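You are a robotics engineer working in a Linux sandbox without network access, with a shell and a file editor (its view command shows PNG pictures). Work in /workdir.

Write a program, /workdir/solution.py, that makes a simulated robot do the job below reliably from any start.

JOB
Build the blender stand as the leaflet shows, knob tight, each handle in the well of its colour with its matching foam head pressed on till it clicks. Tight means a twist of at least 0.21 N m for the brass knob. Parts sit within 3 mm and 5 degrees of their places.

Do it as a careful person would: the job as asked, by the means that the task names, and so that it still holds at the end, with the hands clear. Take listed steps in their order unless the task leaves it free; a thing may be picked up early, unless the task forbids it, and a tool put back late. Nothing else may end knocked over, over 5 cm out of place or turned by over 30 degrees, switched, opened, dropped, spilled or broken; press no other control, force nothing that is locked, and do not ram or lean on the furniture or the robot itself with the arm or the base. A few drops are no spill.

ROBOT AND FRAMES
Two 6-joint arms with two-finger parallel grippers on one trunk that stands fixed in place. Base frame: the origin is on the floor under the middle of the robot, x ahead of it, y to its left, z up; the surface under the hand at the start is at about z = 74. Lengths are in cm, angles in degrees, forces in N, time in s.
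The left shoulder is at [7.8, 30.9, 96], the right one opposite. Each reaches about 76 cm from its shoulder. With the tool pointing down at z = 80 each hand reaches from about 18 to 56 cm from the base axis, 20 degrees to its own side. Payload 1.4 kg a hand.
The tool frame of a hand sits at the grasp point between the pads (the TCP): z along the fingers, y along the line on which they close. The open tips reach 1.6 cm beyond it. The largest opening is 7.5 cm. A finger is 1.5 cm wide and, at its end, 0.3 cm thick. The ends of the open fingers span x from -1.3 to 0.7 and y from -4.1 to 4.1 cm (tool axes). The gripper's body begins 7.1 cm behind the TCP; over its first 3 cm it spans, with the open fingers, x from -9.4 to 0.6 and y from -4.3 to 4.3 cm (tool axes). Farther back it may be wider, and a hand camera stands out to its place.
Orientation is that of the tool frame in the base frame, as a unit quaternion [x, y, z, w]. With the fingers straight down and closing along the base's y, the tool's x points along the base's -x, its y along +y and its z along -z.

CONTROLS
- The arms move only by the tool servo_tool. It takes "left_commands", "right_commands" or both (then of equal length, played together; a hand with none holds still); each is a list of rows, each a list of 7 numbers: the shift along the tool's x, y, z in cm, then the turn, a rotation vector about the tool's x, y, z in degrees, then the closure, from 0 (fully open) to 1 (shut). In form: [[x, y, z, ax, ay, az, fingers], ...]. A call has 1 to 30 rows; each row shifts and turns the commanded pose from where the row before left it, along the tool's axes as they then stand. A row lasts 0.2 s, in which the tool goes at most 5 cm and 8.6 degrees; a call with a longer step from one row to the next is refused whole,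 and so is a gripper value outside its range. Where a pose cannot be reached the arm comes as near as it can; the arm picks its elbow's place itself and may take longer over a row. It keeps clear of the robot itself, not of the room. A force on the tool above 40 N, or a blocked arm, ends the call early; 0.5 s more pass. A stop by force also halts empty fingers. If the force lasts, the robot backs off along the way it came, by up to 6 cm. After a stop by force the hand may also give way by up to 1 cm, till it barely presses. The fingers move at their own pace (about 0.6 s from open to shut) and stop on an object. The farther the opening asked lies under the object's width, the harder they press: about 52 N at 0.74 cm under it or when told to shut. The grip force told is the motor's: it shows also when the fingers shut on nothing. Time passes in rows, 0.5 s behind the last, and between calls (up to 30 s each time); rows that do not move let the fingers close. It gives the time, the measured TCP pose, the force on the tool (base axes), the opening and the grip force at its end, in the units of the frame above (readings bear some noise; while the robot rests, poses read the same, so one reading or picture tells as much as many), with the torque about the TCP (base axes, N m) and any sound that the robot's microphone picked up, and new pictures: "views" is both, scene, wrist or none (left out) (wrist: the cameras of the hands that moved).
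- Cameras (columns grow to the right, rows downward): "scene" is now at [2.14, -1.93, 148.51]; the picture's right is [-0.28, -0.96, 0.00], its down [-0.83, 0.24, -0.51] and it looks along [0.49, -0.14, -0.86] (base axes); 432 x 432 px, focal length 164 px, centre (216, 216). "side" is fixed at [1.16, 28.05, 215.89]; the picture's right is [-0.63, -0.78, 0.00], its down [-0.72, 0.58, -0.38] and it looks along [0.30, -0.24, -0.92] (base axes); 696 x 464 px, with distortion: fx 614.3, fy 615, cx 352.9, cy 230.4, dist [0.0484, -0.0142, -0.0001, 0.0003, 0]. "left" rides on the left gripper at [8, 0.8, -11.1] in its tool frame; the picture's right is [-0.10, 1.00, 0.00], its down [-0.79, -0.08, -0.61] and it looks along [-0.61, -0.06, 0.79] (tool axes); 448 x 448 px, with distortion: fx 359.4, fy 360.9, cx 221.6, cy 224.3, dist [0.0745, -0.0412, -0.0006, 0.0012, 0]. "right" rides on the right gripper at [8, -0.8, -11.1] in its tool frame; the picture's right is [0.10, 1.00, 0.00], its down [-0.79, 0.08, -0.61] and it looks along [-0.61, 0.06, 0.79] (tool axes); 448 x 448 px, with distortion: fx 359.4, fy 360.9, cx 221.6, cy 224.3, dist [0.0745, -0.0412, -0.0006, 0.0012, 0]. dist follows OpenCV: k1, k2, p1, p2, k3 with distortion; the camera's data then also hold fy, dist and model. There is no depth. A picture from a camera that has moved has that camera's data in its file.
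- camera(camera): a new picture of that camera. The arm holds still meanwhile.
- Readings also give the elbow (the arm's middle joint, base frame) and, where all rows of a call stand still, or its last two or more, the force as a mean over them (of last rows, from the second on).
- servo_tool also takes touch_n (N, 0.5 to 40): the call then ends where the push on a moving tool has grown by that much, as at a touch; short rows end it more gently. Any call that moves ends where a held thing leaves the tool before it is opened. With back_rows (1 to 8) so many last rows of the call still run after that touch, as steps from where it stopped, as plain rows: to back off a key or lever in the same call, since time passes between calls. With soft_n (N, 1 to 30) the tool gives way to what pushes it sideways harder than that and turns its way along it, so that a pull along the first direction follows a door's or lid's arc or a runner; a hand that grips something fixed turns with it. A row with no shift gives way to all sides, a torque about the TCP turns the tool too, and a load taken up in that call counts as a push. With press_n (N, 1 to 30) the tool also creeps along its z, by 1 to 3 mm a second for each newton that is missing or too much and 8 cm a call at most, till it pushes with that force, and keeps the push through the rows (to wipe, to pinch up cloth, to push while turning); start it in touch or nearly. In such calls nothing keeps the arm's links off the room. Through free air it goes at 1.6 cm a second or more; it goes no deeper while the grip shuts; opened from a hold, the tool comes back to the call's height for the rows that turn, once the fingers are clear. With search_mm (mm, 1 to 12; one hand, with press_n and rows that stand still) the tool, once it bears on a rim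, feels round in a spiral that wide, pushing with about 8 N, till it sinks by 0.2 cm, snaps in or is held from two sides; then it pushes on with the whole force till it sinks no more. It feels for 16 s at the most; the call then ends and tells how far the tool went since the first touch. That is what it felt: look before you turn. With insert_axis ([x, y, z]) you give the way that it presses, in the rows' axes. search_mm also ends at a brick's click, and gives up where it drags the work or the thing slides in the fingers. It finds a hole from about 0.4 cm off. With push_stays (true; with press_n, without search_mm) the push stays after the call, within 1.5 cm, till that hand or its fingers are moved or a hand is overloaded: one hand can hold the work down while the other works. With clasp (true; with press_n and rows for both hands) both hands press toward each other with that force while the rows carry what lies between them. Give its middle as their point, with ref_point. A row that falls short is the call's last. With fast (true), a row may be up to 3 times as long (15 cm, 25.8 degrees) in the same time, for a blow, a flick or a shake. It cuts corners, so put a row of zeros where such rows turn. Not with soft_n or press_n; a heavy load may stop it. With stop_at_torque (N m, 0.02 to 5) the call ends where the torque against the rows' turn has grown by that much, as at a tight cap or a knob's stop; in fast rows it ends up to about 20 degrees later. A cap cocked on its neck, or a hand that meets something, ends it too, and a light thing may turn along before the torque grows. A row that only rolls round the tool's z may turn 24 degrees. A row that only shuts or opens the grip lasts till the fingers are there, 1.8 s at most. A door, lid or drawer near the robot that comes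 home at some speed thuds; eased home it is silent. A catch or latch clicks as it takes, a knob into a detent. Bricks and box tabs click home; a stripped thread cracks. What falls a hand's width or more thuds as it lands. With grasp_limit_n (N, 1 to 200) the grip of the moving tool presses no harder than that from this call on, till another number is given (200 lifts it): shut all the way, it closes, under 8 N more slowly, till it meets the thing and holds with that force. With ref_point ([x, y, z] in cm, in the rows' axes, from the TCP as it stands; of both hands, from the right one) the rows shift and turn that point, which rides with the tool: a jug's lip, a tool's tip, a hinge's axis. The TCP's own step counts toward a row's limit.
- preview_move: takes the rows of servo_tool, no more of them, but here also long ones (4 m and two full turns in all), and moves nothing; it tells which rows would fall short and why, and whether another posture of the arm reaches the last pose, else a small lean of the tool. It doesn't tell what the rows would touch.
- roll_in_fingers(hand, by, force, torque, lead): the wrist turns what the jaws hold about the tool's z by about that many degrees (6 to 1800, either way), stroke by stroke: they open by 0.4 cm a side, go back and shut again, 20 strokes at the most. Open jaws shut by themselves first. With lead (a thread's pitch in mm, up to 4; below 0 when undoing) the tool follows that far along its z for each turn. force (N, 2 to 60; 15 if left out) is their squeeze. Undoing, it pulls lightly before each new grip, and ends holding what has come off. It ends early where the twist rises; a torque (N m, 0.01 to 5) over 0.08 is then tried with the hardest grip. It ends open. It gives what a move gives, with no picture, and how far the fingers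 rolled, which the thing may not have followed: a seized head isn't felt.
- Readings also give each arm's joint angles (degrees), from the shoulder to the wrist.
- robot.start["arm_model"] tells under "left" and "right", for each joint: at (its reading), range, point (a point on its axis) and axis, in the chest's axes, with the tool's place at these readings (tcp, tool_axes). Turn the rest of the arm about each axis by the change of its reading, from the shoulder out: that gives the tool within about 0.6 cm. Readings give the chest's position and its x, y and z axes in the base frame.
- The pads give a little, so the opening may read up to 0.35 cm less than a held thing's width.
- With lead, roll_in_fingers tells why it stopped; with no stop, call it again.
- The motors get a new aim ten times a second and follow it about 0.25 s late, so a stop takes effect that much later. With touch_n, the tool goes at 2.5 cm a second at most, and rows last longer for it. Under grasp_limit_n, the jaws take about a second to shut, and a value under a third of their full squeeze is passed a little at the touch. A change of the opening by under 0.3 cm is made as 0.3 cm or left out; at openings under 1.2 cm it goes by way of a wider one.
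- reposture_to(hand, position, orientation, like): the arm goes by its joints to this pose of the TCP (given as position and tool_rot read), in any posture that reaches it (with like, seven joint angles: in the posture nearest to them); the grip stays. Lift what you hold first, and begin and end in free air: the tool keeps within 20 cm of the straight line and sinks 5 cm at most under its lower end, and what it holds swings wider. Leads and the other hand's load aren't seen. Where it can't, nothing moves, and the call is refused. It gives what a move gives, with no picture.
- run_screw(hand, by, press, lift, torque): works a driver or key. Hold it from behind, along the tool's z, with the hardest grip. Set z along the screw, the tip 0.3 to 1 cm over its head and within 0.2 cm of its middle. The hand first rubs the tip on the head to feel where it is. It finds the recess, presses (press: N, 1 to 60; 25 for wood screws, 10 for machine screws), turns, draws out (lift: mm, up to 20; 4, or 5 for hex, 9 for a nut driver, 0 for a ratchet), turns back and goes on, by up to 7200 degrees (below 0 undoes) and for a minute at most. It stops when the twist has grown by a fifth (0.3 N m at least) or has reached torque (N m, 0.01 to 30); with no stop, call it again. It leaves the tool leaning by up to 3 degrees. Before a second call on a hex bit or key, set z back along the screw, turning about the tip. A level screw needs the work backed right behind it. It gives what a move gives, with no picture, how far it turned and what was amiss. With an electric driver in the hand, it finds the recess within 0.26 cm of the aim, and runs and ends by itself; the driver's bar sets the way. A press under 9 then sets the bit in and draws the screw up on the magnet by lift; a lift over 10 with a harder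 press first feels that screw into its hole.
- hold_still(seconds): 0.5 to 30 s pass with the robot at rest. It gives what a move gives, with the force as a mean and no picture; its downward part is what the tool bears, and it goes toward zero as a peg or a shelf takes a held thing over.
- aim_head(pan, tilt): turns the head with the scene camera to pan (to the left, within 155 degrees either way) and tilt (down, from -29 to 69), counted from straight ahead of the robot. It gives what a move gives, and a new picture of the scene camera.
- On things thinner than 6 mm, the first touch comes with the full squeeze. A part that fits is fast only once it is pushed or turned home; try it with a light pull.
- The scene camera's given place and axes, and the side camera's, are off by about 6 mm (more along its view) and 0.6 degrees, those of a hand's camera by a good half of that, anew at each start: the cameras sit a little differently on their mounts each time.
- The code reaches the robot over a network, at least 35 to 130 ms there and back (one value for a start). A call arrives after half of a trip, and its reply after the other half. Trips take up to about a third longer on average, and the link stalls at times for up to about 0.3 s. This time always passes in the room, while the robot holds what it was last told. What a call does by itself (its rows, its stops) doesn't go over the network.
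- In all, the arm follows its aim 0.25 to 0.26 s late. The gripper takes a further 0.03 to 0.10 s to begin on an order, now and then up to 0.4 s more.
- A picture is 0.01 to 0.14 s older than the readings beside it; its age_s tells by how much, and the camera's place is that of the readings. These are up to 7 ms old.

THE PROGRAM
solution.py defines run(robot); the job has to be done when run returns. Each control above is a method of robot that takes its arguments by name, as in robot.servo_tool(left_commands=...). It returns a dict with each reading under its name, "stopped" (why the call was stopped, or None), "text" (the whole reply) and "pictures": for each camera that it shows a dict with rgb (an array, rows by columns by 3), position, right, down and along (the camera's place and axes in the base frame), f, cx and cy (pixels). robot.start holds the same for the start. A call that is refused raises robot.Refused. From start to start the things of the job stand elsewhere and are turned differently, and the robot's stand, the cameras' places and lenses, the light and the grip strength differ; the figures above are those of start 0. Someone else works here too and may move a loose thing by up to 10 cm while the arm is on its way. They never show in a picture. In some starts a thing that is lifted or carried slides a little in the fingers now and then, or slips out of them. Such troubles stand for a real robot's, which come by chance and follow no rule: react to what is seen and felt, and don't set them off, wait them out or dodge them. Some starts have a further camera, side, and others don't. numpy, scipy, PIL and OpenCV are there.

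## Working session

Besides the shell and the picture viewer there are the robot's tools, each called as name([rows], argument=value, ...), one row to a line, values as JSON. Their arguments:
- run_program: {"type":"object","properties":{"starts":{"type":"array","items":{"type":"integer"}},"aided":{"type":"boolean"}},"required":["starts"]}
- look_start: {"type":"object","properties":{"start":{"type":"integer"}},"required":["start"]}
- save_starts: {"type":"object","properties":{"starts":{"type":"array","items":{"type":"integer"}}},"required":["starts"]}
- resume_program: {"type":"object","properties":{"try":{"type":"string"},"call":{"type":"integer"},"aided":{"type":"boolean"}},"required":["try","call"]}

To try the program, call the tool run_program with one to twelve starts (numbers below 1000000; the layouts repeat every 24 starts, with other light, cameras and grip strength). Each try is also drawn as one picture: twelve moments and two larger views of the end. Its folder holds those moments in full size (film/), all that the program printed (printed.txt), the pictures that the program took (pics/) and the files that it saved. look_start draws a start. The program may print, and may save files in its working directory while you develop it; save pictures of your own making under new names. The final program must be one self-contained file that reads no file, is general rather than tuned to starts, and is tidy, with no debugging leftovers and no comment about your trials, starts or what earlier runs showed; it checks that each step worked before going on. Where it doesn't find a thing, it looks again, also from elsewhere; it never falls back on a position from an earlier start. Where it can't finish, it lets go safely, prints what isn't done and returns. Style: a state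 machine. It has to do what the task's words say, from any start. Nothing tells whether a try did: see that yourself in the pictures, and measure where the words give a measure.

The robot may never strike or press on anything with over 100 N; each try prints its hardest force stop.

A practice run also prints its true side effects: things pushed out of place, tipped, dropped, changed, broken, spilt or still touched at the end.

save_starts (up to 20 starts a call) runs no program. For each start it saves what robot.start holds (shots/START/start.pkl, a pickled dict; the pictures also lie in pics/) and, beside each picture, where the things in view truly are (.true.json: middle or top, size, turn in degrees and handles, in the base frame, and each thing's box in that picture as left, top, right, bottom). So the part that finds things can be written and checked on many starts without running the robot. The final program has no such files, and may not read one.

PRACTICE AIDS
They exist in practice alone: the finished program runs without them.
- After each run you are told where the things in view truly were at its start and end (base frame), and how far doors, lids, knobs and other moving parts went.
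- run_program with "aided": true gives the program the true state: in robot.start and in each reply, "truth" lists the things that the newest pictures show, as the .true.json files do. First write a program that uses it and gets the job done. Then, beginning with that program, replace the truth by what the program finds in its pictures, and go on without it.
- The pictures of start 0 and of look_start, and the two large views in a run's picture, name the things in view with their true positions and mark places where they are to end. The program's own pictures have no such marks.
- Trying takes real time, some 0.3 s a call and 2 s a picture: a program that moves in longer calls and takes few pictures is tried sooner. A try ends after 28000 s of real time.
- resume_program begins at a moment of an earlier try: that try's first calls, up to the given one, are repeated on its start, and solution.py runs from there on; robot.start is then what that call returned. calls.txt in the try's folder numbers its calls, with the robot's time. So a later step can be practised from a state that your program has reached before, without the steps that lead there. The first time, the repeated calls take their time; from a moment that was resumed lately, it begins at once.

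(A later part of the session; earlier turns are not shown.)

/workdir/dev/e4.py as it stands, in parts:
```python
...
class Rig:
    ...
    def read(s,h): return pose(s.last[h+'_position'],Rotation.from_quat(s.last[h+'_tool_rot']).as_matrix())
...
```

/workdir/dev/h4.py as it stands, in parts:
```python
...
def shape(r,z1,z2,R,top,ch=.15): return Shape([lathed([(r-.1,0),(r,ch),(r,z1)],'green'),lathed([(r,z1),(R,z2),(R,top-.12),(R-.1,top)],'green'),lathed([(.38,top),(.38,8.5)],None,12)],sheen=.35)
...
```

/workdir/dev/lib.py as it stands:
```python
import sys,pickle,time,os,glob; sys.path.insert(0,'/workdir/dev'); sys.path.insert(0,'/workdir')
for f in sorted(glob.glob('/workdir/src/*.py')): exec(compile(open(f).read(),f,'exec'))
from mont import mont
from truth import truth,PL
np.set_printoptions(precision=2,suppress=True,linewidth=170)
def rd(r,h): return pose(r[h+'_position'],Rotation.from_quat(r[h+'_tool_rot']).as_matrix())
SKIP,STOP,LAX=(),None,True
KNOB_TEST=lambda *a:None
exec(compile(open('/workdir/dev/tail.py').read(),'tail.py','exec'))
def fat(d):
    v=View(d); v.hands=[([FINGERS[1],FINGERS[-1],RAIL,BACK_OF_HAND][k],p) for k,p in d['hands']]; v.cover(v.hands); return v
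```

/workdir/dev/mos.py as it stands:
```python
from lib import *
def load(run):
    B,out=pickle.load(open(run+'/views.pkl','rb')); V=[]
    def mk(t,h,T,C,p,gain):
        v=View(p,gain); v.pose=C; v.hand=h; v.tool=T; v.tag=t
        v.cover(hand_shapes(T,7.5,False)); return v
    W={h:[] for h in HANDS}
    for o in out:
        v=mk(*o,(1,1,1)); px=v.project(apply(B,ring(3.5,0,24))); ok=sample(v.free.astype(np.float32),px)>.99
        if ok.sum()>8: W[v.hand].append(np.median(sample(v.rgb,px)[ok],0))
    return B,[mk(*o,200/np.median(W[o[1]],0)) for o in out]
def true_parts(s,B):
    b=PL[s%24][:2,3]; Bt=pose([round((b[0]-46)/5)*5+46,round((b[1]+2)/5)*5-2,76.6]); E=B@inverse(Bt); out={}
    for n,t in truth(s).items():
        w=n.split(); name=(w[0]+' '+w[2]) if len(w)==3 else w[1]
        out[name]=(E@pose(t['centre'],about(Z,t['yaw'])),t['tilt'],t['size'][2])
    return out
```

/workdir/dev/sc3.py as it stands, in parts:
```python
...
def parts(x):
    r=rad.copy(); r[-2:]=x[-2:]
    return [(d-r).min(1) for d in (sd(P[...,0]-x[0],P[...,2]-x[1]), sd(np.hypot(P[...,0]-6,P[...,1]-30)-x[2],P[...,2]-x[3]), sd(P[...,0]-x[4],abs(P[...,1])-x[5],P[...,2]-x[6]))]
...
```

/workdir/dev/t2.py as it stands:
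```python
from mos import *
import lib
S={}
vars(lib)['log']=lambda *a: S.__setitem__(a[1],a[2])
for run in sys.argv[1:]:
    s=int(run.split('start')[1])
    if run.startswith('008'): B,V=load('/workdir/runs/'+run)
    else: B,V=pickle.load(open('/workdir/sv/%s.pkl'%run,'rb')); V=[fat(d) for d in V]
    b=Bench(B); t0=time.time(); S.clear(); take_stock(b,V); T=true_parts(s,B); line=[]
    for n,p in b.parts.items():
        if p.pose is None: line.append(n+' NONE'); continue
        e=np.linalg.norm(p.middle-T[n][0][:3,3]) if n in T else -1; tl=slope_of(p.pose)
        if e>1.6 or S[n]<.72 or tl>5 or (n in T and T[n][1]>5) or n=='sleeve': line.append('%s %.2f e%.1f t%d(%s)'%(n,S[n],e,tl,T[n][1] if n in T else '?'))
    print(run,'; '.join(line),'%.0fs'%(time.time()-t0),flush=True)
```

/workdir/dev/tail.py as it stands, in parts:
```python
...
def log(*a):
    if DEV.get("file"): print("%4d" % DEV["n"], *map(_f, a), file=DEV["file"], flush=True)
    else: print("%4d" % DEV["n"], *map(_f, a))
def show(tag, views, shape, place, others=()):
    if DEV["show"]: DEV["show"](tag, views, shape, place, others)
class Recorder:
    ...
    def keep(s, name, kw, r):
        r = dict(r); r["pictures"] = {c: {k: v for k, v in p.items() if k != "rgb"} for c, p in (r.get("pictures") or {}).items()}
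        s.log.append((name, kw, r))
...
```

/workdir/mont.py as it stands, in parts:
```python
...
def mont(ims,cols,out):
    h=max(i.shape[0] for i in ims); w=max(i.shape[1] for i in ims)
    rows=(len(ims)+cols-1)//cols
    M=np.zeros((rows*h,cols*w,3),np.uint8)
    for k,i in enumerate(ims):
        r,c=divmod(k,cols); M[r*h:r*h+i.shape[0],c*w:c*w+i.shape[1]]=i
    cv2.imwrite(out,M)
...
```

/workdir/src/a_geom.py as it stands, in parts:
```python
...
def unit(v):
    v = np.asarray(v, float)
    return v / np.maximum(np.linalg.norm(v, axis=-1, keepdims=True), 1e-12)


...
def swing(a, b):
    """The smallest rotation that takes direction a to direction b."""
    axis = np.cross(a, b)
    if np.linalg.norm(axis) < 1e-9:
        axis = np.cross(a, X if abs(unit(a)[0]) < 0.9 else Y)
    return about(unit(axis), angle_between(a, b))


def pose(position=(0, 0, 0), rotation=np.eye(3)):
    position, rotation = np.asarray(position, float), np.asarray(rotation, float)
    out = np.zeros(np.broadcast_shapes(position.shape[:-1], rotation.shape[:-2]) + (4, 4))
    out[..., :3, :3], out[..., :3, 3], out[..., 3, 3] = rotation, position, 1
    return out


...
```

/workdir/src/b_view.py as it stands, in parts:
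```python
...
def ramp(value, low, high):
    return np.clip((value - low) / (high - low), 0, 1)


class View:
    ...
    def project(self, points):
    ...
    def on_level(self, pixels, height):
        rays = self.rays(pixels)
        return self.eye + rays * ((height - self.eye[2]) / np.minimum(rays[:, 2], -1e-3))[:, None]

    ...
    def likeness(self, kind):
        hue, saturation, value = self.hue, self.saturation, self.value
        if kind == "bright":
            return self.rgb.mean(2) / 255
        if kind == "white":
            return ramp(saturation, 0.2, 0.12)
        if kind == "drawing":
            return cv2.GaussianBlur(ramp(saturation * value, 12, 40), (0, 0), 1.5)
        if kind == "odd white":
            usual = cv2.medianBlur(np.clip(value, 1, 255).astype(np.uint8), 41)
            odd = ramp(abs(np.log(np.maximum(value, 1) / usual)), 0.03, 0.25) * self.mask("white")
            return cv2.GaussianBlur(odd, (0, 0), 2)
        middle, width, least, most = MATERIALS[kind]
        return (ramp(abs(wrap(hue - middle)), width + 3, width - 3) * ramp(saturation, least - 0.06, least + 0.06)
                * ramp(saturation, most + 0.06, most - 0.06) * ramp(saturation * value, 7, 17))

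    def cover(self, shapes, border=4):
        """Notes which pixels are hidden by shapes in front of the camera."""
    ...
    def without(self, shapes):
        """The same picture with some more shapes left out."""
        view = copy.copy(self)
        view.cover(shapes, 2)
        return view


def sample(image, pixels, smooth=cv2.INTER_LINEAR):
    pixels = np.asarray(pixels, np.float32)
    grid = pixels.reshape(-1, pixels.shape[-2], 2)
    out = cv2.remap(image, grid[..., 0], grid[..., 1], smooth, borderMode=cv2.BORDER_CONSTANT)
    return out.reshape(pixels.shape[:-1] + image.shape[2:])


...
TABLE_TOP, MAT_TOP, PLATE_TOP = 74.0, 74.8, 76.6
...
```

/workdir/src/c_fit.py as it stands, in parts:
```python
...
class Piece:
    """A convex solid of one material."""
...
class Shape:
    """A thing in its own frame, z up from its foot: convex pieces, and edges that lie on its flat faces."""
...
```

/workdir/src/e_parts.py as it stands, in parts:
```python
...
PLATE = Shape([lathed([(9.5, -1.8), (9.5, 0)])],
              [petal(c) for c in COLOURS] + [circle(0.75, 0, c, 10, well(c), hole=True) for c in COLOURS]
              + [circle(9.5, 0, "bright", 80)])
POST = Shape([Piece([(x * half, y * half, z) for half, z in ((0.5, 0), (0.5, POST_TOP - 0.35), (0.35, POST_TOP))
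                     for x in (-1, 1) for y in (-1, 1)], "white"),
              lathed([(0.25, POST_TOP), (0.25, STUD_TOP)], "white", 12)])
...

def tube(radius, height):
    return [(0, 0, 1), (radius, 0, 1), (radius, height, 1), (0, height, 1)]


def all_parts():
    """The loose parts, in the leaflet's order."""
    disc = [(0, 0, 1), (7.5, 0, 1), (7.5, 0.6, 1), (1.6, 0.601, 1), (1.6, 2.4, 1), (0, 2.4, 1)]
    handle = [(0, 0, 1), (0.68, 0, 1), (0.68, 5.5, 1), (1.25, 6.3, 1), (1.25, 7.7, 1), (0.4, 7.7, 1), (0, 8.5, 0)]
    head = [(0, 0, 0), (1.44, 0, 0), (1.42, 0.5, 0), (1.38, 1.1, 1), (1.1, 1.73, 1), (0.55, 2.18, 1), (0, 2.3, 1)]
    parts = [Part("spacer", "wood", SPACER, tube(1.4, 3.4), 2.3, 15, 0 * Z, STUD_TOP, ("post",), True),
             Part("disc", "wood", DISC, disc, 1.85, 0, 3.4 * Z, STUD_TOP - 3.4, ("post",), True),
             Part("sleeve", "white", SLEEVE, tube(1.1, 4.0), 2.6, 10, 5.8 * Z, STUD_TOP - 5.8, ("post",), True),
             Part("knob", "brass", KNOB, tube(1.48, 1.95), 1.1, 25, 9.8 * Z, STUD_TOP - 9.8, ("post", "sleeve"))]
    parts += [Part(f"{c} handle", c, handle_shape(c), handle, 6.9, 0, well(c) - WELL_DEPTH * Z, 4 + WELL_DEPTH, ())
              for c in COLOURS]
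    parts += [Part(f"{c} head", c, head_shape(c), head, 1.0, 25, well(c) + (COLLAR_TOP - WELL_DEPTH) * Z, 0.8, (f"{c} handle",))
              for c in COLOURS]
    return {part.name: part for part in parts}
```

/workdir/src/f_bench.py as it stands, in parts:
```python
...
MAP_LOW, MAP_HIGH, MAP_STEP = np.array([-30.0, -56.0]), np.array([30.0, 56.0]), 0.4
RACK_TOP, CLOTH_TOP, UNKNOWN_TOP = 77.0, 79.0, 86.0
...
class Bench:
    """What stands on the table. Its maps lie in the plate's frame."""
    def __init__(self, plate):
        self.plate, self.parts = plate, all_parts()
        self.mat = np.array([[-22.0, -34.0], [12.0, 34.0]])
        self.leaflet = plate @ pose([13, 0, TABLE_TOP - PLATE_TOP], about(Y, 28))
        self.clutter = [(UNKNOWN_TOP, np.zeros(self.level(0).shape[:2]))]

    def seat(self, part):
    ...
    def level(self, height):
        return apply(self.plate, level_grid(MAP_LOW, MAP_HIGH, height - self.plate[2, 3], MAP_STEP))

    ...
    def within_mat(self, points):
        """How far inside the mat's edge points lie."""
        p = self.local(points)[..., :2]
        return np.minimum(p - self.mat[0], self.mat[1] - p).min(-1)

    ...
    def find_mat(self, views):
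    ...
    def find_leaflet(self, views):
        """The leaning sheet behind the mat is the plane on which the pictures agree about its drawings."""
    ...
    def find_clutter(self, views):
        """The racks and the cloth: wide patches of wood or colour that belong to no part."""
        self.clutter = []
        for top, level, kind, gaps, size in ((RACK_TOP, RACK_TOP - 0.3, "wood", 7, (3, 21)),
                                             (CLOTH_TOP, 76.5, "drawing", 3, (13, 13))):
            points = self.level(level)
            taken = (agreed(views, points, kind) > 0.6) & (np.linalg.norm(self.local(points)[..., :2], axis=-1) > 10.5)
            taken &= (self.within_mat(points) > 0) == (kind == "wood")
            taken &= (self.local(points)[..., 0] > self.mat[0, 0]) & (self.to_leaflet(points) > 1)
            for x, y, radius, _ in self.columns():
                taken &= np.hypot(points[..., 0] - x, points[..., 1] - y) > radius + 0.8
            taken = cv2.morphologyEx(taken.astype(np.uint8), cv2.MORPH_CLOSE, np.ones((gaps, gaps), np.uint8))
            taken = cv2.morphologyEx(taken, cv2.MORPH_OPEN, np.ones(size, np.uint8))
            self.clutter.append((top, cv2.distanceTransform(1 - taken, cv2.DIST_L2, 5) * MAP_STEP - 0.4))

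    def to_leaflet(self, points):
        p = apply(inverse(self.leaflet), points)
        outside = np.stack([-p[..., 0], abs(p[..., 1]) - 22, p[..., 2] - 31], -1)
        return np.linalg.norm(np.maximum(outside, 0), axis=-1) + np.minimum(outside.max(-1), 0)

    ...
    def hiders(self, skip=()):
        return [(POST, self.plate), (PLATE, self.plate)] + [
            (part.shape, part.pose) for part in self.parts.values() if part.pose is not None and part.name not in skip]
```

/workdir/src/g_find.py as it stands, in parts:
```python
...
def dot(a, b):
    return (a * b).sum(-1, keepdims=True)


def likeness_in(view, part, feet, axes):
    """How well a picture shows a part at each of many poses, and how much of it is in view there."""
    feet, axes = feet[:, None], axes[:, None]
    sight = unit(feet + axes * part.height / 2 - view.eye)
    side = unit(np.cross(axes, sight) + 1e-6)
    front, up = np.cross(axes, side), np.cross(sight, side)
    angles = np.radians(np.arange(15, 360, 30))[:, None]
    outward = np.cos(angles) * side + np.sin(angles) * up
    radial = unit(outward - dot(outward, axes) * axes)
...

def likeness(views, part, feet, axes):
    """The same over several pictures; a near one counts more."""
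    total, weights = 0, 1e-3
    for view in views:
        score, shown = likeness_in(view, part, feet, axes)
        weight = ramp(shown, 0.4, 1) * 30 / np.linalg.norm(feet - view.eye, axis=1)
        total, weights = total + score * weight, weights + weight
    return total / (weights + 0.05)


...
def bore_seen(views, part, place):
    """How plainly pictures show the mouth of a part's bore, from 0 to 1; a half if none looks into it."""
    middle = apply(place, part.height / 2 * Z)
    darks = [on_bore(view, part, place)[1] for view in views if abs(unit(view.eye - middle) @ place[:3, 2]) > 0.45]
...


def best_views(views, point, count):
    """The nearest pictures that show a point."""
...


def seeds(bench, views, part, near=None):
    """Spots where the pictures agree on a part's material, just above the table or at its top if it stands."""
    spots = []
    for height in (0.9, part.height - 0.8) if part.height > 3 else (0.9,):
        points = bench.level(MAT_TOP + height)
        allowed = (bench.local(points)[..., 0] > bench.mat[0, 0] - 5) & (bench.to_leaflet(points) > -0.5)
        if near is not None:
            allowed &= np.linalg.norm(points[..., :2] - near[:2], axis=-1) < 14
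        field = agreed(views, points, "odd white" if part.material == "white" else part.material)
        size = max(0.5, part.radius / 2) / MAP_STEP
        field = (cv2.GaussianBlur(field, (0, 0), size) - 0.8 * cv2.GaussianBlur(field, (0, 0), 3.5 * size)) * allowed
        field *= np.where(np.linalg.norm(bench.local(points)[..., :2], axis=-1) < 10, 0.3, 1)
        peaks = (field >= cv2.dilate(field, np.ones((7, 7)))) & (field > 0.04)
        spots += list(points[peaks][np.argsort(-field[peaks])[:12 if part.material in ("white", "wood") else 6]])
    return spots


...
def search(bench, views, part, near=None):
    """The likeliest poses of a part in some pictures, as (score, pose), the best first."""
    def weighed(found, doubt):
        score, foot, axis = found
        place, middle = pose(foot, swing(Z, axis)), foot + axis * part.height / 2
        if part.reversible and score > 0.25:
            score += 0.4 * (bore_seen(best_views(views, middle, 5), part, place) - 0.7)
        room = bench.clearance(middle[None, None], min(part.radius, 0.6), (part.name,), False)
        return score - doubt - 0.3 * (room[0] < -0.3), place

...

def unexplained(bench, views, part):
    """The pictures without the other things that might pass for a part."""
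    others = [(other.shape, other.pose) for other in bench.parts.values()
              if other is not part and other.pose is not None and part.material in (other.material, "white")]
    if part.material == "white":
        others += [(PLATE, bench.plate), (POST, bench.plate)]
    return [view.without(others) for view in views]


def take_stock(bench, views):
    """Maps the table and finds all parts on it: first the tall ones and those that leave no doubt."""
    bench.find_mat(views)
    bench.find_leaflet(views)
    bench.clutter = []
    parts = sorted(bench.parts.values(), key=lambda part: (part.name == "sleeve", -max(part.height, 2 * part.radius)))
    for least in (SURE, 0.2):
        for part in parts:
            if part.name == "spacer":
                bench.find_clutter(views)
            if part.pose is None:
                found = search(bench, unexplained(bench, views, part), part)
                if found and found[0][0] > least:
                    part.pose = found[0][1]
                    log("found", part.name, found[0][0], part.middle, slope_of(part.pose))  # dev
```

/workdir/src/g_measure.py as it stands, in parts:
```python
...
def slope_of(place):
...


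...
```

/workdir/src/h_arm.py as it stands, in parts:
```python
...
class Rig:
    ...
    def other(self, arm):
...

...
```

View /workdir/v/show.png

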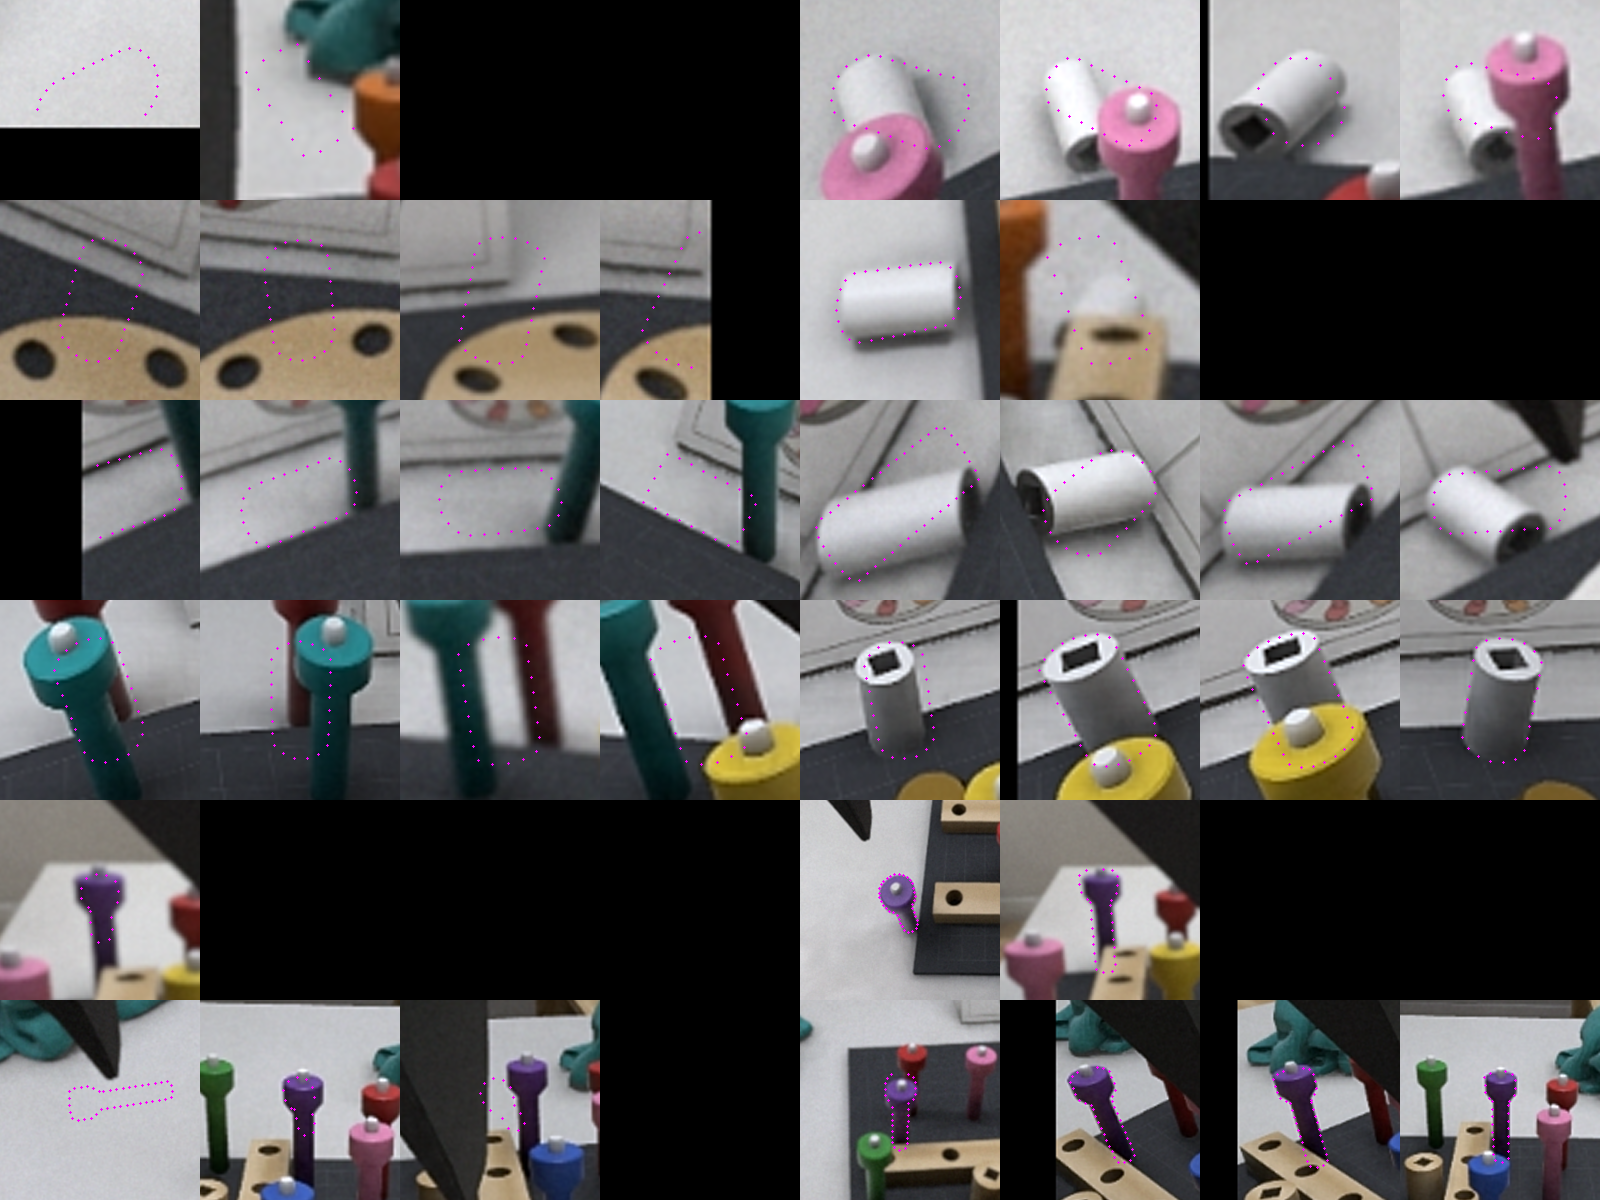

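```bash
cd /workdir; python - <<'E'
p='src/b_view.py'; s=open(p).read()
old=s[s.index('        if kind == "odd white":'):s.index('        middle, width, least, most')]
s=s.replace(old,'')
s=s.replace('''        view = copy.copy(self)
        view.cover(shapes, 2)''','''        view = copy.copy(self)
        view.cover(shapes, 2)''')
open(p,'w').write(s)

p='src/f_bench.py'; s=open(p).read()
s=s.replace('''        self.clutter = [(UNKNOWN_TOP, np.zeros(self.level(0).shape[:2]))]
''','''        self.clutter, self.racks = [(UNKNOWN_TOP, np.zeros(self.level(0).shape[:2]))], []
''')
s=s.replace('''        self.clutter = []
        for top''','''        self.clutter, self.racks = [], []
        for top''')
s=s.replace('''* MAP_STEP - 0.4))
''','''* MAP_STEP - 0.4))
            for contour in cv2.findContours(taken, cv2.RETR_EXTERNAL, cv2.CHAIN_APPROX_SIMPLE)[0] if kind == "wood" else ():
                corners = cv2.boxPoints(cv2.minAreaRect(contour))[:, ::-1] * MAP_STEP + MAP_LOW
                solid = [(x, y, z - PLATE_TOP) for x, y in corners for z in (MAT_TOP, RACK_TOP)]
                self.racks.append((Shape([Piece(solid)]), self.plate))
''')
s=s.replace('''        return [(POST, self.plate), (PLATE, self.plate)] + [''','''        return [(POST, self.plate), (PLATE, self.plate)] + self.racks + [''')
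s=s.replace('''    def to_leaflet(self''','''    def oddness(self, view):
        """How much each pixel is colourless, and yet unlike the mat or the table that should be seen there."""
        pixels = np.indices(view.size[::-1] // 4)[::-1].reshape(2, -1).T * 4 + 1.5
        inward = self.within_mat(view.on_level(pixels, MAT_TOP)).reshape(view.size[::-1] // 4)
        inward = cv2.resize(inward, view.value.shape[::-1])
        value = cv2.morphologyEx(view.value, cv2.MORPH_CLOSE, np.ones((3, 3), np.uint8)) + 10
        odd = np.zeros_like(value)
        for region in (inward > 0.4, inward < -0.8):
            region = region & (view.free > 0)
            if region.any():
                usual = cv2.medianBlur(np.where(region, value, np.median(value[region])).clip(1, 255).astype(np.uint8), 51)
                odd += region * ramp(abs(np.log(value / usual)), 0.05, 0.3)
        return odd * ramp(view.saturation * view.value, 35, 20)

    def to_leaflet(self''')
open(p,'w').write(s)
E
cd dev; cat > s2.py <<'E'
from replay import *
from mos import true_parts,load
import lib
vars(lib)['log']=lambda *a:None
ims=[]; keep={}
for run in sys.argv[1:]:
    if run.startswith('008'): B,V=load('/workdir/runs/'+run)
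    else: B,V=pickle.load(open('/workdir/sv/%s.pkl'%run,'rb')); V=[fat(d) for d in V]
    b=Bench(B); b.find_mat(V); b.find_leaflet(V); b.clutter=[]
    T=true_parts(int(run.split('start')[1]),B)
    for n,p in b.parts.items():
        if n=='spacer': b.find_clutter(V)
        if n!='sleeve':
            r=search(b,V,p)
            if r: p.pose=r[0][1]
        if n=='disc': b.find_clutter(V)
    keep[run]=(b.mat,b.leaflet,{n:p.pose for n,p in b.parts.items()})
    p=b.parts['sleeve']; U=[v.without(b.hiders()) for v in V]; c=T['sleeve'][0][:3,3]
    for v in best_views(U,c,2):
        o=b.oddness(v); im=np.clip(v.rgb,0,255).astype(np.uint8)[...,::-1].copy(); ims+=[cv2.resize(im,(336,336)),cv2.resize(np.dstack([o*255,o*255,o*255*v.free+60*(1-v.free)]).astype(np.uint8),(336,336))]
mont(ims,4,'/workdir/v/show.png')
E
python s2.py 008_start0 008_start2 008_start14 008_start16
```

```text
(no output)
```

View /workdir/v/show.png

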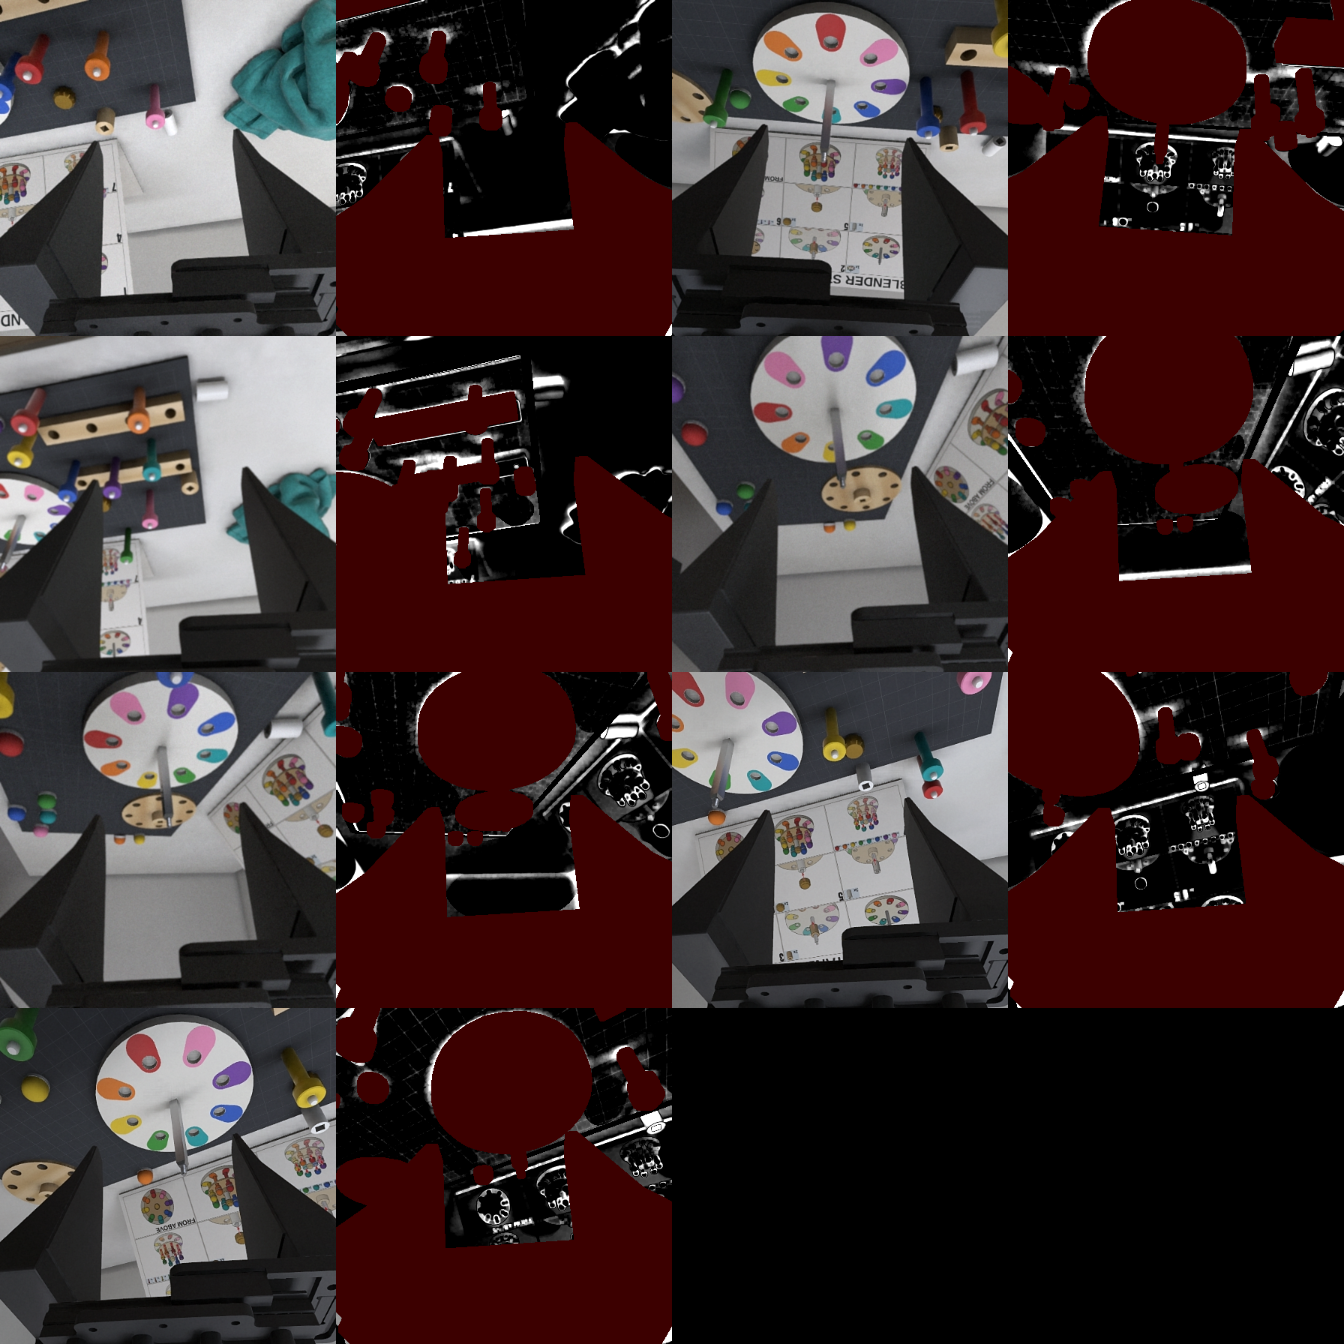

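```bash
cd /workdir; python - <<'E'
p='src/f_bench.py'; s=open(p).read()
s=s.replace("np.ones((3, 3), np.uint8)) + 10","np.ones((3, 3), np.uint8))")
s=s.replace("ramp(abs(np.log(value / usual)), 0.05, 0.3)","ramp(abs(np.log((value + 50) / (usual + 50.0))), 0.05, 0.25)")
open(p,'w').write(s)
p='src/e_parts.py'; s=open(p).read()
s=s.replace('''def tube(radius, height):
    return [(0, 0, 1), (radius, 0, 1), (radius, height, 1), (0, height, 1)]
''','''def tube(radius, height):
    return [(0, 0, 0), (0.58, 0, 0), (radius, 0, 1), (radius, height, 1), (0.58, height, 1), (0, height, 0)]
''')
s=s.replace('''KNOB, tube(1.48, 1.95), 1.1''','''KNOB, knob, 1.1''')
s=s.replace('''    handle = [(0, 0, 1)''','''    knob = [(0, 0, 1), (1.48, 0, 1), (1.48, 1.95, 1), (0, 1.95, 1)]
    handle = [(0, 0, 1)''')
open(p,'w').write(s)

p='src/g_find.py'; s=open(p).read()
old=s[s.index('def likeness_in('):s.index('def likeness(views')]
new='''def rim_of(part, feet, axes, sight, side):
    """Points round the outline of a part at each of many poses, and the outward directions there."""
    angles = np.radians(np.arange(15, 360, 30))[:, None]
    outward = np.cos(angles) * side + np.sin(angles) * np.cross(sight, side)
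    radial = unit(outward - dot(outward, axes) * axes)
    corner = (dot(outward, axes) * part.profile[:, 1] + dot(outward, radial) * part.profile[:, 0]).argmax(-1)
    rim = feet + axes * part.profile[corner, 1:2] + radial * part.profile[corner, :1]
    walls = part.stations[(part.stations[:, 2] > 0.9) & (part.stations[:, 0] > part.radius / 3)]
    for sign in (1, -1):
        rim = np.concatenate([rim, feet + axes * walls[:, 1:2] + sign * side * walls[:, :1]], 1)
        outward = np.concatenate([outward, sign * side + 0 * walls[:, :1]], 1)
    return rim, outward


def likeness_in(view, part, feet, axes):
    """How well a picture shows a part at each of many poses, and how much of it is in view there.

    A coloured part has to fill its outline and no more. The white one is told by its edges and its shading.
    """
    feet, axes, white = feet[:, None], axes[:, None], part.material == "white"
    sight = unit(feet + axes * part.height / 2 - view.eye)
    side = unit(np.cross(axes, sight) + 1e-6)
    rim, outward = rim_of(part, feet, axes, sight, side)
    gap = 0.2 if white else 0.25 + part.radius / 30
    outside = view.project(rim + gap * outward)
    shown = sample(view.free, outside)
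    count = 12 if white else 6
    r, z, across, along, area, coloured = np.repeat(part.stations, count, 0).T[..., None]
    angles = np.tile(np.arange(0.5, count) * 2 * np.pi / count, len(part.stations))[:, None]
    radial = np.cos(angles) * side + np.sin(angles) * np.cross(axes, side)
    normals, pixels = radial * across + axes * along, view.project(feet + axes * z + radial * r * (1 if white else 0.85))
    weight = (np.maximum(-dot(normals, sight), 0) * area)[..., 0] * sample(view.free, pixels)

    def mean(values, weights=weight):
        return (values * weights).sum(1) / (weights.sum(1) + 1e-6)

    mask = view.mask(part.material)
    if white:
        step = np.log((sample(view.value, view.project(rim - gap * outward)) + 20) / (sample(view.value, outside) + 20))
        seen, lit = sample(view.value, pixels), (0.6 + 0.4 * normals[..., 2]) * coloured[:, 0]
        bright, seen, lit = mean(seen), seen - mean(seen)[:, None], lit - mean(lit)[:, None]
        shading = mean(seen * lit) / np.sqrt((mean(seen ** 2) + (0.08 * bright) ** 2) * mean(lit ** 2) + 1e-6)
        score = (0.6 * shading + 0.5 * mean(np.tanh(abs(step) / 0.15), shown)) * mean(sample(mask, pixels))
        return score * ramp(bright, 50, 80), shown.mean(1)
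    body = mean(1 - abs(sample(mask, pixels) - coloured[:, 0])) * ramp(mean(sample(mask, pixels)), 0, 0.15)
    return body * (1 - mean(sample(mask, outside), shown)), shown.mean(1)


'''
s=s.replace(old,new)
s=s.replace("return total / (weights + 0.05)","return total / (weights + 0.12)")
s=s.replace('"odd white" if part.material == "white"','"odd" if part.material == "white"')
old=s[s.index('def unexplained('):s.index('def take_stock(')]
new='''def unexplained(bench, views, part):
    """The pictures without the other things that might hide a part or pass for it."""
    others = bench.racks + [(other.shape, other.pose) for other in bench.parts.values() if other is not part
                            and other.pose is not None and part.material in (other.material, "white")]
    if part.material != "white":
        return [view.without(others) for view in views]
    views = [view.without(others + [(PLATE, bench.plate), (POST, bench.plate)]) for view in views]
    for view in views:
        view.masks["odd"] = bench.oddness(view)
    return views


'''
s=s.replace(old,new)
s=s.replace('''            if part.name == "spacer":
                bench.find_clutter(views)
            if part.pose''','''            if part.pose''')
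s=s.replace('''slope_of(part.pose))  # dev
''','''slope_of(part.pose))  # dev
            if part.name in ("disc", "spacer"):
                bench.find_clutter(views)
''')
s=s.replace('''        score, foot, axis = found
        place, middle = pose(foot, swing(Z, axis)), foot + axis * part.height / 2
        if part.reversible and score > 0.25:
            score += 0.4 * (bore_seen(best_views(views, middle, 5), part, place) - 0.7)
''','''        _, foot, axis = found
        place, middle = pose(foot, swing(Z, axis)), foot + axis * part.height / 2
        score = np.sum(likeness(best_views(views, middle, 6), part, foot[None], axis[None]))
''')
open(p,'w').write(s)
p='src/b_view.py'; s=open(p).read()
s=s.replace('return ramp(saturation, 0.2, 0.12)','return np.maximum(ramp(saturation, 0.3, 0.18), ramp(value, 60, 40))')
open(p,'w').write(s)
E
cd dev; export OMP_NUM_THREADS=1; (python t2.py 015_start{3,7,9,13,18,20} 008_start{0,1,2} > /tmp/a.txt & python t2.py 008_start{3,4,8,10,11,12,14,16,17} > /tmp/b.txt; wait); cat /tmp/a.txt /tmp/b.txt
```

```text
015_start3 disc 0.92 e0.1 t0(6); sleeve 0.90 e0.1 t0(0); teal handle 0.67 e0.2 t0(0); purple handle 0.47 e20.4 t130(0); pink handle 0.64 e0.1 t0(0); orange handle 0.62 e0.1 t0(0) 17s
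015_start7 sleeve 0.82 e0.4 t0(0); teal handle 0.70 e0.3 t0(0); purple handle 0.62 e0.4 t0(0); orange handle 0.36 e1.6 t0(0); green handle 0.65 e0.3 t0(0); red head 0.87 e0.4 t0(22); orange head 0.85 e0.4 t0(27) 16s
015_start9 sleeve 0.60 e0.4 t0(0); red handle 0.69 e0.3 t0(0); orange handle 0.63 e0.3 t0(0); green handle 0.53 e0.3 t0(0); red head 0.84 e0.6 t0(30) 15s
015_start13 sleeve 0.72 e0.4 t0(0); teal handle 0.63 e0.2 t0(0); purple handle 0.63 e0.3 t0(0); orange handle 0.40 e0.3 t0(0); yellow handle 0.52 e27.2 t129(0); green handle 0.59 e0.2 t0(0) 16s
015_start18 sleeve 0.60 e0.2 t0(0); teal handle 0.44 e25.3 t107(0); blue handle 0.55 e0.4 t0(0); purple handle 0.67 e0.2 t0(0); orange handle 0.45 e0.4 t0(0); green handle 0.64 e0.3 t0(0); orange head 0.79 e0.4 t0(26); yellow head 0.85 e0.2 t0(22) 15s
015_start20 sleeve 0.77 e0.2 t0(0); teal handle 0.68 e0.4 t0(0); red handle 0.64 e0.4 t0(0); green handle 0.71 e0.1 t0(0); blue head 0.72 e-1.0 t0(?); orange head 0.84 e1.2 t0(24); yellow head 0.83 e0.7 t0(27) 11s
008_start0 sleeve 0.67 e0.5 t92(90); teal handle 0.33 e17.7 t0(0); purple handle 0.68 e0.4 t0(0); yellow head 0.86 e0.3 t0(27) 8s
008_start1 sleeve 0.73 e0.4 t0(0); purple handle 0.56 e0.4 t0(0); red handle 0.67 e0.3 t0(0); orange handle 0.60 e0.3 t0(0); green handle 0.63 e0.2 t0(0); orange head 0.80 e0.2 t0(107) 11s
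008_start2 sleeve 0.76 e0.5 t81(90); blue handle 0.62 e0.2 t0(0); purple handle 0.48 e0.3 t0(0); orange handle 0.55 e1.8 t32(0); yellow handle 0.66 e0.2 t0(0); orange head 0.74 e0.3 t0(22); green head 0.77 e0.5 t0(28) 11s
008_start3 spacer 0.70 e0.2 t0(0); disc 0.94 e0.2 t0(6); sleeve 0.91 e0.2 t0(0); teal handle 0.69 e0.2 t0(0); purple handle 0.49 e20.2 t124(0); pink handle 0.69 e0.2 t0(0); orange handle 0.66 e0.2 t0(0) 16s
008_start4 sleeve 0.80 e0.6 t0(0); teal handle 0.80 e0.8 t93(84); blue handle 0.68 e0.3 t0(0); purple handle 0.68 e0.5 t0(0); pink handle 0.50 e0.7 t0(0); red handle 0.58 e15.4 t107(0); yellow handle 0.46 e2.6 t46(0) 16s
008_start8 sleeve 0.80 e0.3 t0(0); red handle 0.67 e0.4 t0(0); orange handle 0.58 e0.3 t0(0); yellow handle 0.43 e25.2 t44(0); green handle 0.52 e0.3 t0(0); teal head 0.63 e-1.0 t0(?) 16s
008_start10 sleeve 0.67 e0.4 t0(0); teal handle 0.70 e0.2 t0(0); blue handle 0.70 e0.4 t0(0); pink handle 0.71 e0.3 t0(0); red handle 0.82 e0.8 t96(84); yellow handle 0.50 e27.3 t127(0) 15s
008_start11 sleeve 0.81 e0.1 t0(0); red handle 0.61 e1.1 t0(0); yellow handle 0.48 e9.4 t118(0); green handle 0.56 e0.3 t0(0); orange head 0.80 e0.3 t0(21); yellow head 0.77 e0.8 t41(173) 9s
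008_start12 sleeve 0.89 e0.2 t0(0); purple handle 0.67 e0.3 t0(0); pink handle 0.56 e0.5 t0(0); red handle 0.70 e3.1 t114(0); green handle 0.69 e0.3 t47(51); purple head 0.68 e-1.0 t108(?); orange head 0.83 e0.4 t0(24) 11s
008_start14 spacer 0.70 e0.3 t0(0); sleeve 0.88 e0.1 t89(90); teal handle 0.64 e0.4 t0(0); blue handle 0.69 e0.2 t0(0); purple handle 0.60 e0.1 t0(0); red handle 0.54 e0.1 t0(0); orange handle 0.63 e0.3 t0(0); green handle 0.63 e1.1 t0(0); orange head 0.76 e0.2 t0(30) 15s
008_start16 sleeve 0.71 e0.2 t0(0); purple handle 0.43 e17.3 t44(0); red handle 0.53 e0.6 t0(0); blue head 0.63 e-1.0 t0(?) 11s
008_start17 spacer 0.61 e0.3 t0(0); disc 0.93 e0.4 t0(6); sleeve 0.56 e0.8 t55(51); teal handle 0.38 e35.3 t82(0); yellow handle 0.44 e26.9 t120(0); orange head 0.77 e0.7 t0(22) 11s
```

```bash
cd /workdir; python - <<'E'
p='src/g_find.py'; s=open(p).read()
s=s.replace('''    others = bench.racks + [(other.shape''','''    others = [(other.shape''')
s=s.replace("view.without(others + [(PLATE","view.without(others + bench.racks + [(PLATE")
s=s.replace('''    body = mean(1 - abs(sample(mask, pixels) - coloured[:, 0])) * ramp(mean(sample(mask, pixels)), 0, 0.15)
    return body * (1 - mean(sample(mask, outside), shown)), shown.mean(1)
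''','''    seen = sample(mask, pixels)
    behind_wood = sample(view.mask("wood"), pixels) * (1 - seen) * (part.kind == "handle")
    body = mean(1 - abs(seen - coloured[:, 0]), weight * (1 - 0.75 * behind_wood)) * ramp(mean(seen), 0, 0.2)
    return body * (1 - mean(sample(mask, outside), shown)), shown.mean(1)
''')
open(p,'w').write(s)
E
cd dev; sed -i 's/S\[n\]<.72/S[n]<.62/; s/ or n==.sleeve.//' t2.py; export OMP_NUM_THREADS=1; (python t2.py 015_start{3,7,9,13,18,20} 008_start{0,1,2} > /tmp/a.txt & python t2.py 008_start{3,4,8,10,11,12,14,16,17} > /tmp/b.txt; wait); cat /tmp/a.txt /tmp/b.txt
```

```text
015_start3 disc 0.92 e0.1 t0(6) 11s
015_start7 purple handle 0.60 e0.6 t0(0); red head 0.87 e0.4 t0(22); orange head 0.85 e0.4 t0(27) 12s
015_start9 sleeve 0.60 e0.4 t0(0); green handle 0.57 e0.3 t0(0); red head 0.84 e0.6 t0(30) 12s
015_start13 orange handle 0.50 e0.3 t0(0); green handle 0.59 e0.2 t0(0) 13s
015_start18 sleeve 0.60 e0.2 t0(0); teal handle 0.61 e0.2 t0(0); orange handle 0.46 e0.4 t0(0); orange head 0.79 e0.4 t0(26); yellow head 0.85 e0.2 t0(22) 14s
015_start20 orange head 0.84 e1.2 t0(24); yellow head 0.83 e0.7 t0(27) 13s
008_start0 sleeve 0.67 e0.5 t92(90); yellow head 0.86 e0.3 t0(27) 7s
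008_start1 orange head 0.80 e0.2 t0(107) 11s
008_start2 sleeve 0.76 e0.5 t81(90); orange head 0.74 e0.3 t0(22); green head 0.77 e0.5 t0(28) 8s
008_start3 disc 0.94 e0.2 t0(6) 11s
008_start4 teal handle 0.80 e0.8 t93(84); red handle 0.49 e0.7 t0(0) 7s
008_start8  9s
008_start10 red handle 0.82 e0.8 t96(84) 9s
008_start11 green handle 0.58 e1.0 t0(0); orange head 0.80 e0.3 t0(21); yellow head 0.77 e0.8 t41(173) 6s
008_start12 green handle 0.69 e0.3 t47(51); purple head 0.60 e-1.0 t126(?); orange head 0.83 e0.4 t0(24) 10s
008_start14 spacer 0.58 e0.2 t0(0); sleeve 0.88 e0.1 t89(90); purple handle 0.58 e0.1 t0(0); red handle 0.54 e0.1 t0(0); orange head 0.76 e0.2 t0(30) 16s
008_start16 red handle 0.53 e0.6 t0(0) 11s
008_start17 spacer 0.60 e0.3 t0(0); disc 0.93 e0.4 t0(6); sleeve 0.56 e0.8 t55(51); orange head 0.77 e0.7 t0(22) 9s
```

```bash
cd /workdir; for r in 7 13 18; do grep -h "turner\|test force" runs/015_start$r/log.txt | cut -c1-200; grep -h "stroke" runs/015_start$r/log.txt | cut -c1-110 | sed -n '1,3p;$p'; grep -h "stroke" runs/015_start$r/log.txt | awk '{printf "%s ",$6} END{print ""}';  grep -h "TEXT" runs/015_start$r/log.txt | cut -c1-200 | head -5; done; ls runs/015_start13; tail -5 runs/015_start13/printed.txt
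```

```text
 230   turner 90.00 -90.00
 232   stroke 89.75 False twist 0.10 F [-8.46 5.21 -2.04] miss [0.09 -0.19 -0.10 0.62 0.11 -0.17] gap 2.94
 232   stroke 89.75 False twist 0.10 F [-8.46 5.21 -2.04] miss [0.09 -0.19 -0.10 0.62 0.11 -0.17] gap 2.94
0.10 
 253   turner 30.00 -35.00
 492   test force 8 base 0.08 [0.16 0.17 0.17 0.11 0.09 0.06 0.10 0.17 0.22 0.23] yaw 23.80 gap 2.92
 507   test force 15 base 0.10 [0.26 0.23 0.17 0.14 0.11 0.12 0.17 0.26 0.38 0.33] yaw 23.46 gap 2.89
 522   test force 25 base -0.06 [0.32 0.31 0.22 0.20 0.19 0.06 0.09 0.21 0.25 0.40] yaw 23.42 gap 2.83
 537   test force 200 base -0.15 [0.38 0.48 0.52 0.61 0.53 0.45 0.40 0.34 0.20 0.09] yaw 24.83 gap 2.86
 255   stroke 34.68 False twist 0.07 F [1.78 -2.06 2.61] miss [-0.02 0.01 0.01 -0.16 -0.13 0.09] gap 2.92
 261   stroke 99.19 False twist 0.20 F [-6.37 6.10 0.72] miss [-0.07 0.00 -0.28 -0.10 -0.32 0.06] gap 2.94
 267   stroke 163.79 False twist 0.16 F [-8.51 6.82 0.90] miss [-0.58 0.06 -0.29 -0.21 -1.21 0.11] gap 2.86
 477   stroke 2377.44 True twist -0.22 F [-1.70 2.10 -0.10] miss [-0.12 -0.20 0.03 0.86 -0.43 -0.50] gap 2.92
0.07 0.20 0.16 0.24 0.08 0.26 0.22 0.16 0.23 0.20 0.23 0.14 0.23 0.19 0.20 0.12 0.27 0.22 0.22 0.09 0.17 0.24 0.21 0.23 0.11 0.20 0.16 0.18 0.27 0.22 0.11 0.10 0.17 0.19 0.15 0.29 0.26 -0.22 
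 477    TEXT stopped in row 6 (left hand): the torque grew by the amount asked; the commanded pose is now the measured one [stopped in row 6 (left hand): the torque grew by the amount asked; the comma
 236   turner 70.00 -75.00
 259   test force 8 base 0.11 [0.11 0.08 0.45 0.73 0.97 1.11 1.24 1.57 1.80 1.92] yaw 16.29 gap 2.90
 238   stroke 74.49 False twist 0.19 F [-6.94 5.05 -0.58] miss [0.12 0.05 -0.12 -0.07 0.51 0.03] gap 2.85
 244   stroke 78.94 True twist -0.14 F [-8.60 7.20 -0.70] miss [0.50 -0.12 0.04 0.47 1.30 -0.16] gap 2.92
 244   stroke 78.94 True twist -0.14 F [-8.60 7.20 -0.70] miss [0.50 -0.12 0.04 0.47 1.30 -0.16] gap 2.92
0.19 -0.14 
 244    TEXT stopped in row 4 (left hand): the torque grew by the amount asked; the commanded pose is now the measured one [stopped in row 4 (left hand): the torque grew by the amount asked; the comma
calls.txt
film
film.png
log.pkl
log.txt
pics
printed.txt
solution.py
Trouble: the green handle isn't in the hand as it should be.
Trouble: the green handle doesn't go into its place.
Trouble: the green handle isn't in the hand as it should be.
Trouble: the green handle isn't in the hand as it should be.
Trouble: the green handle isn't in its place.
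```

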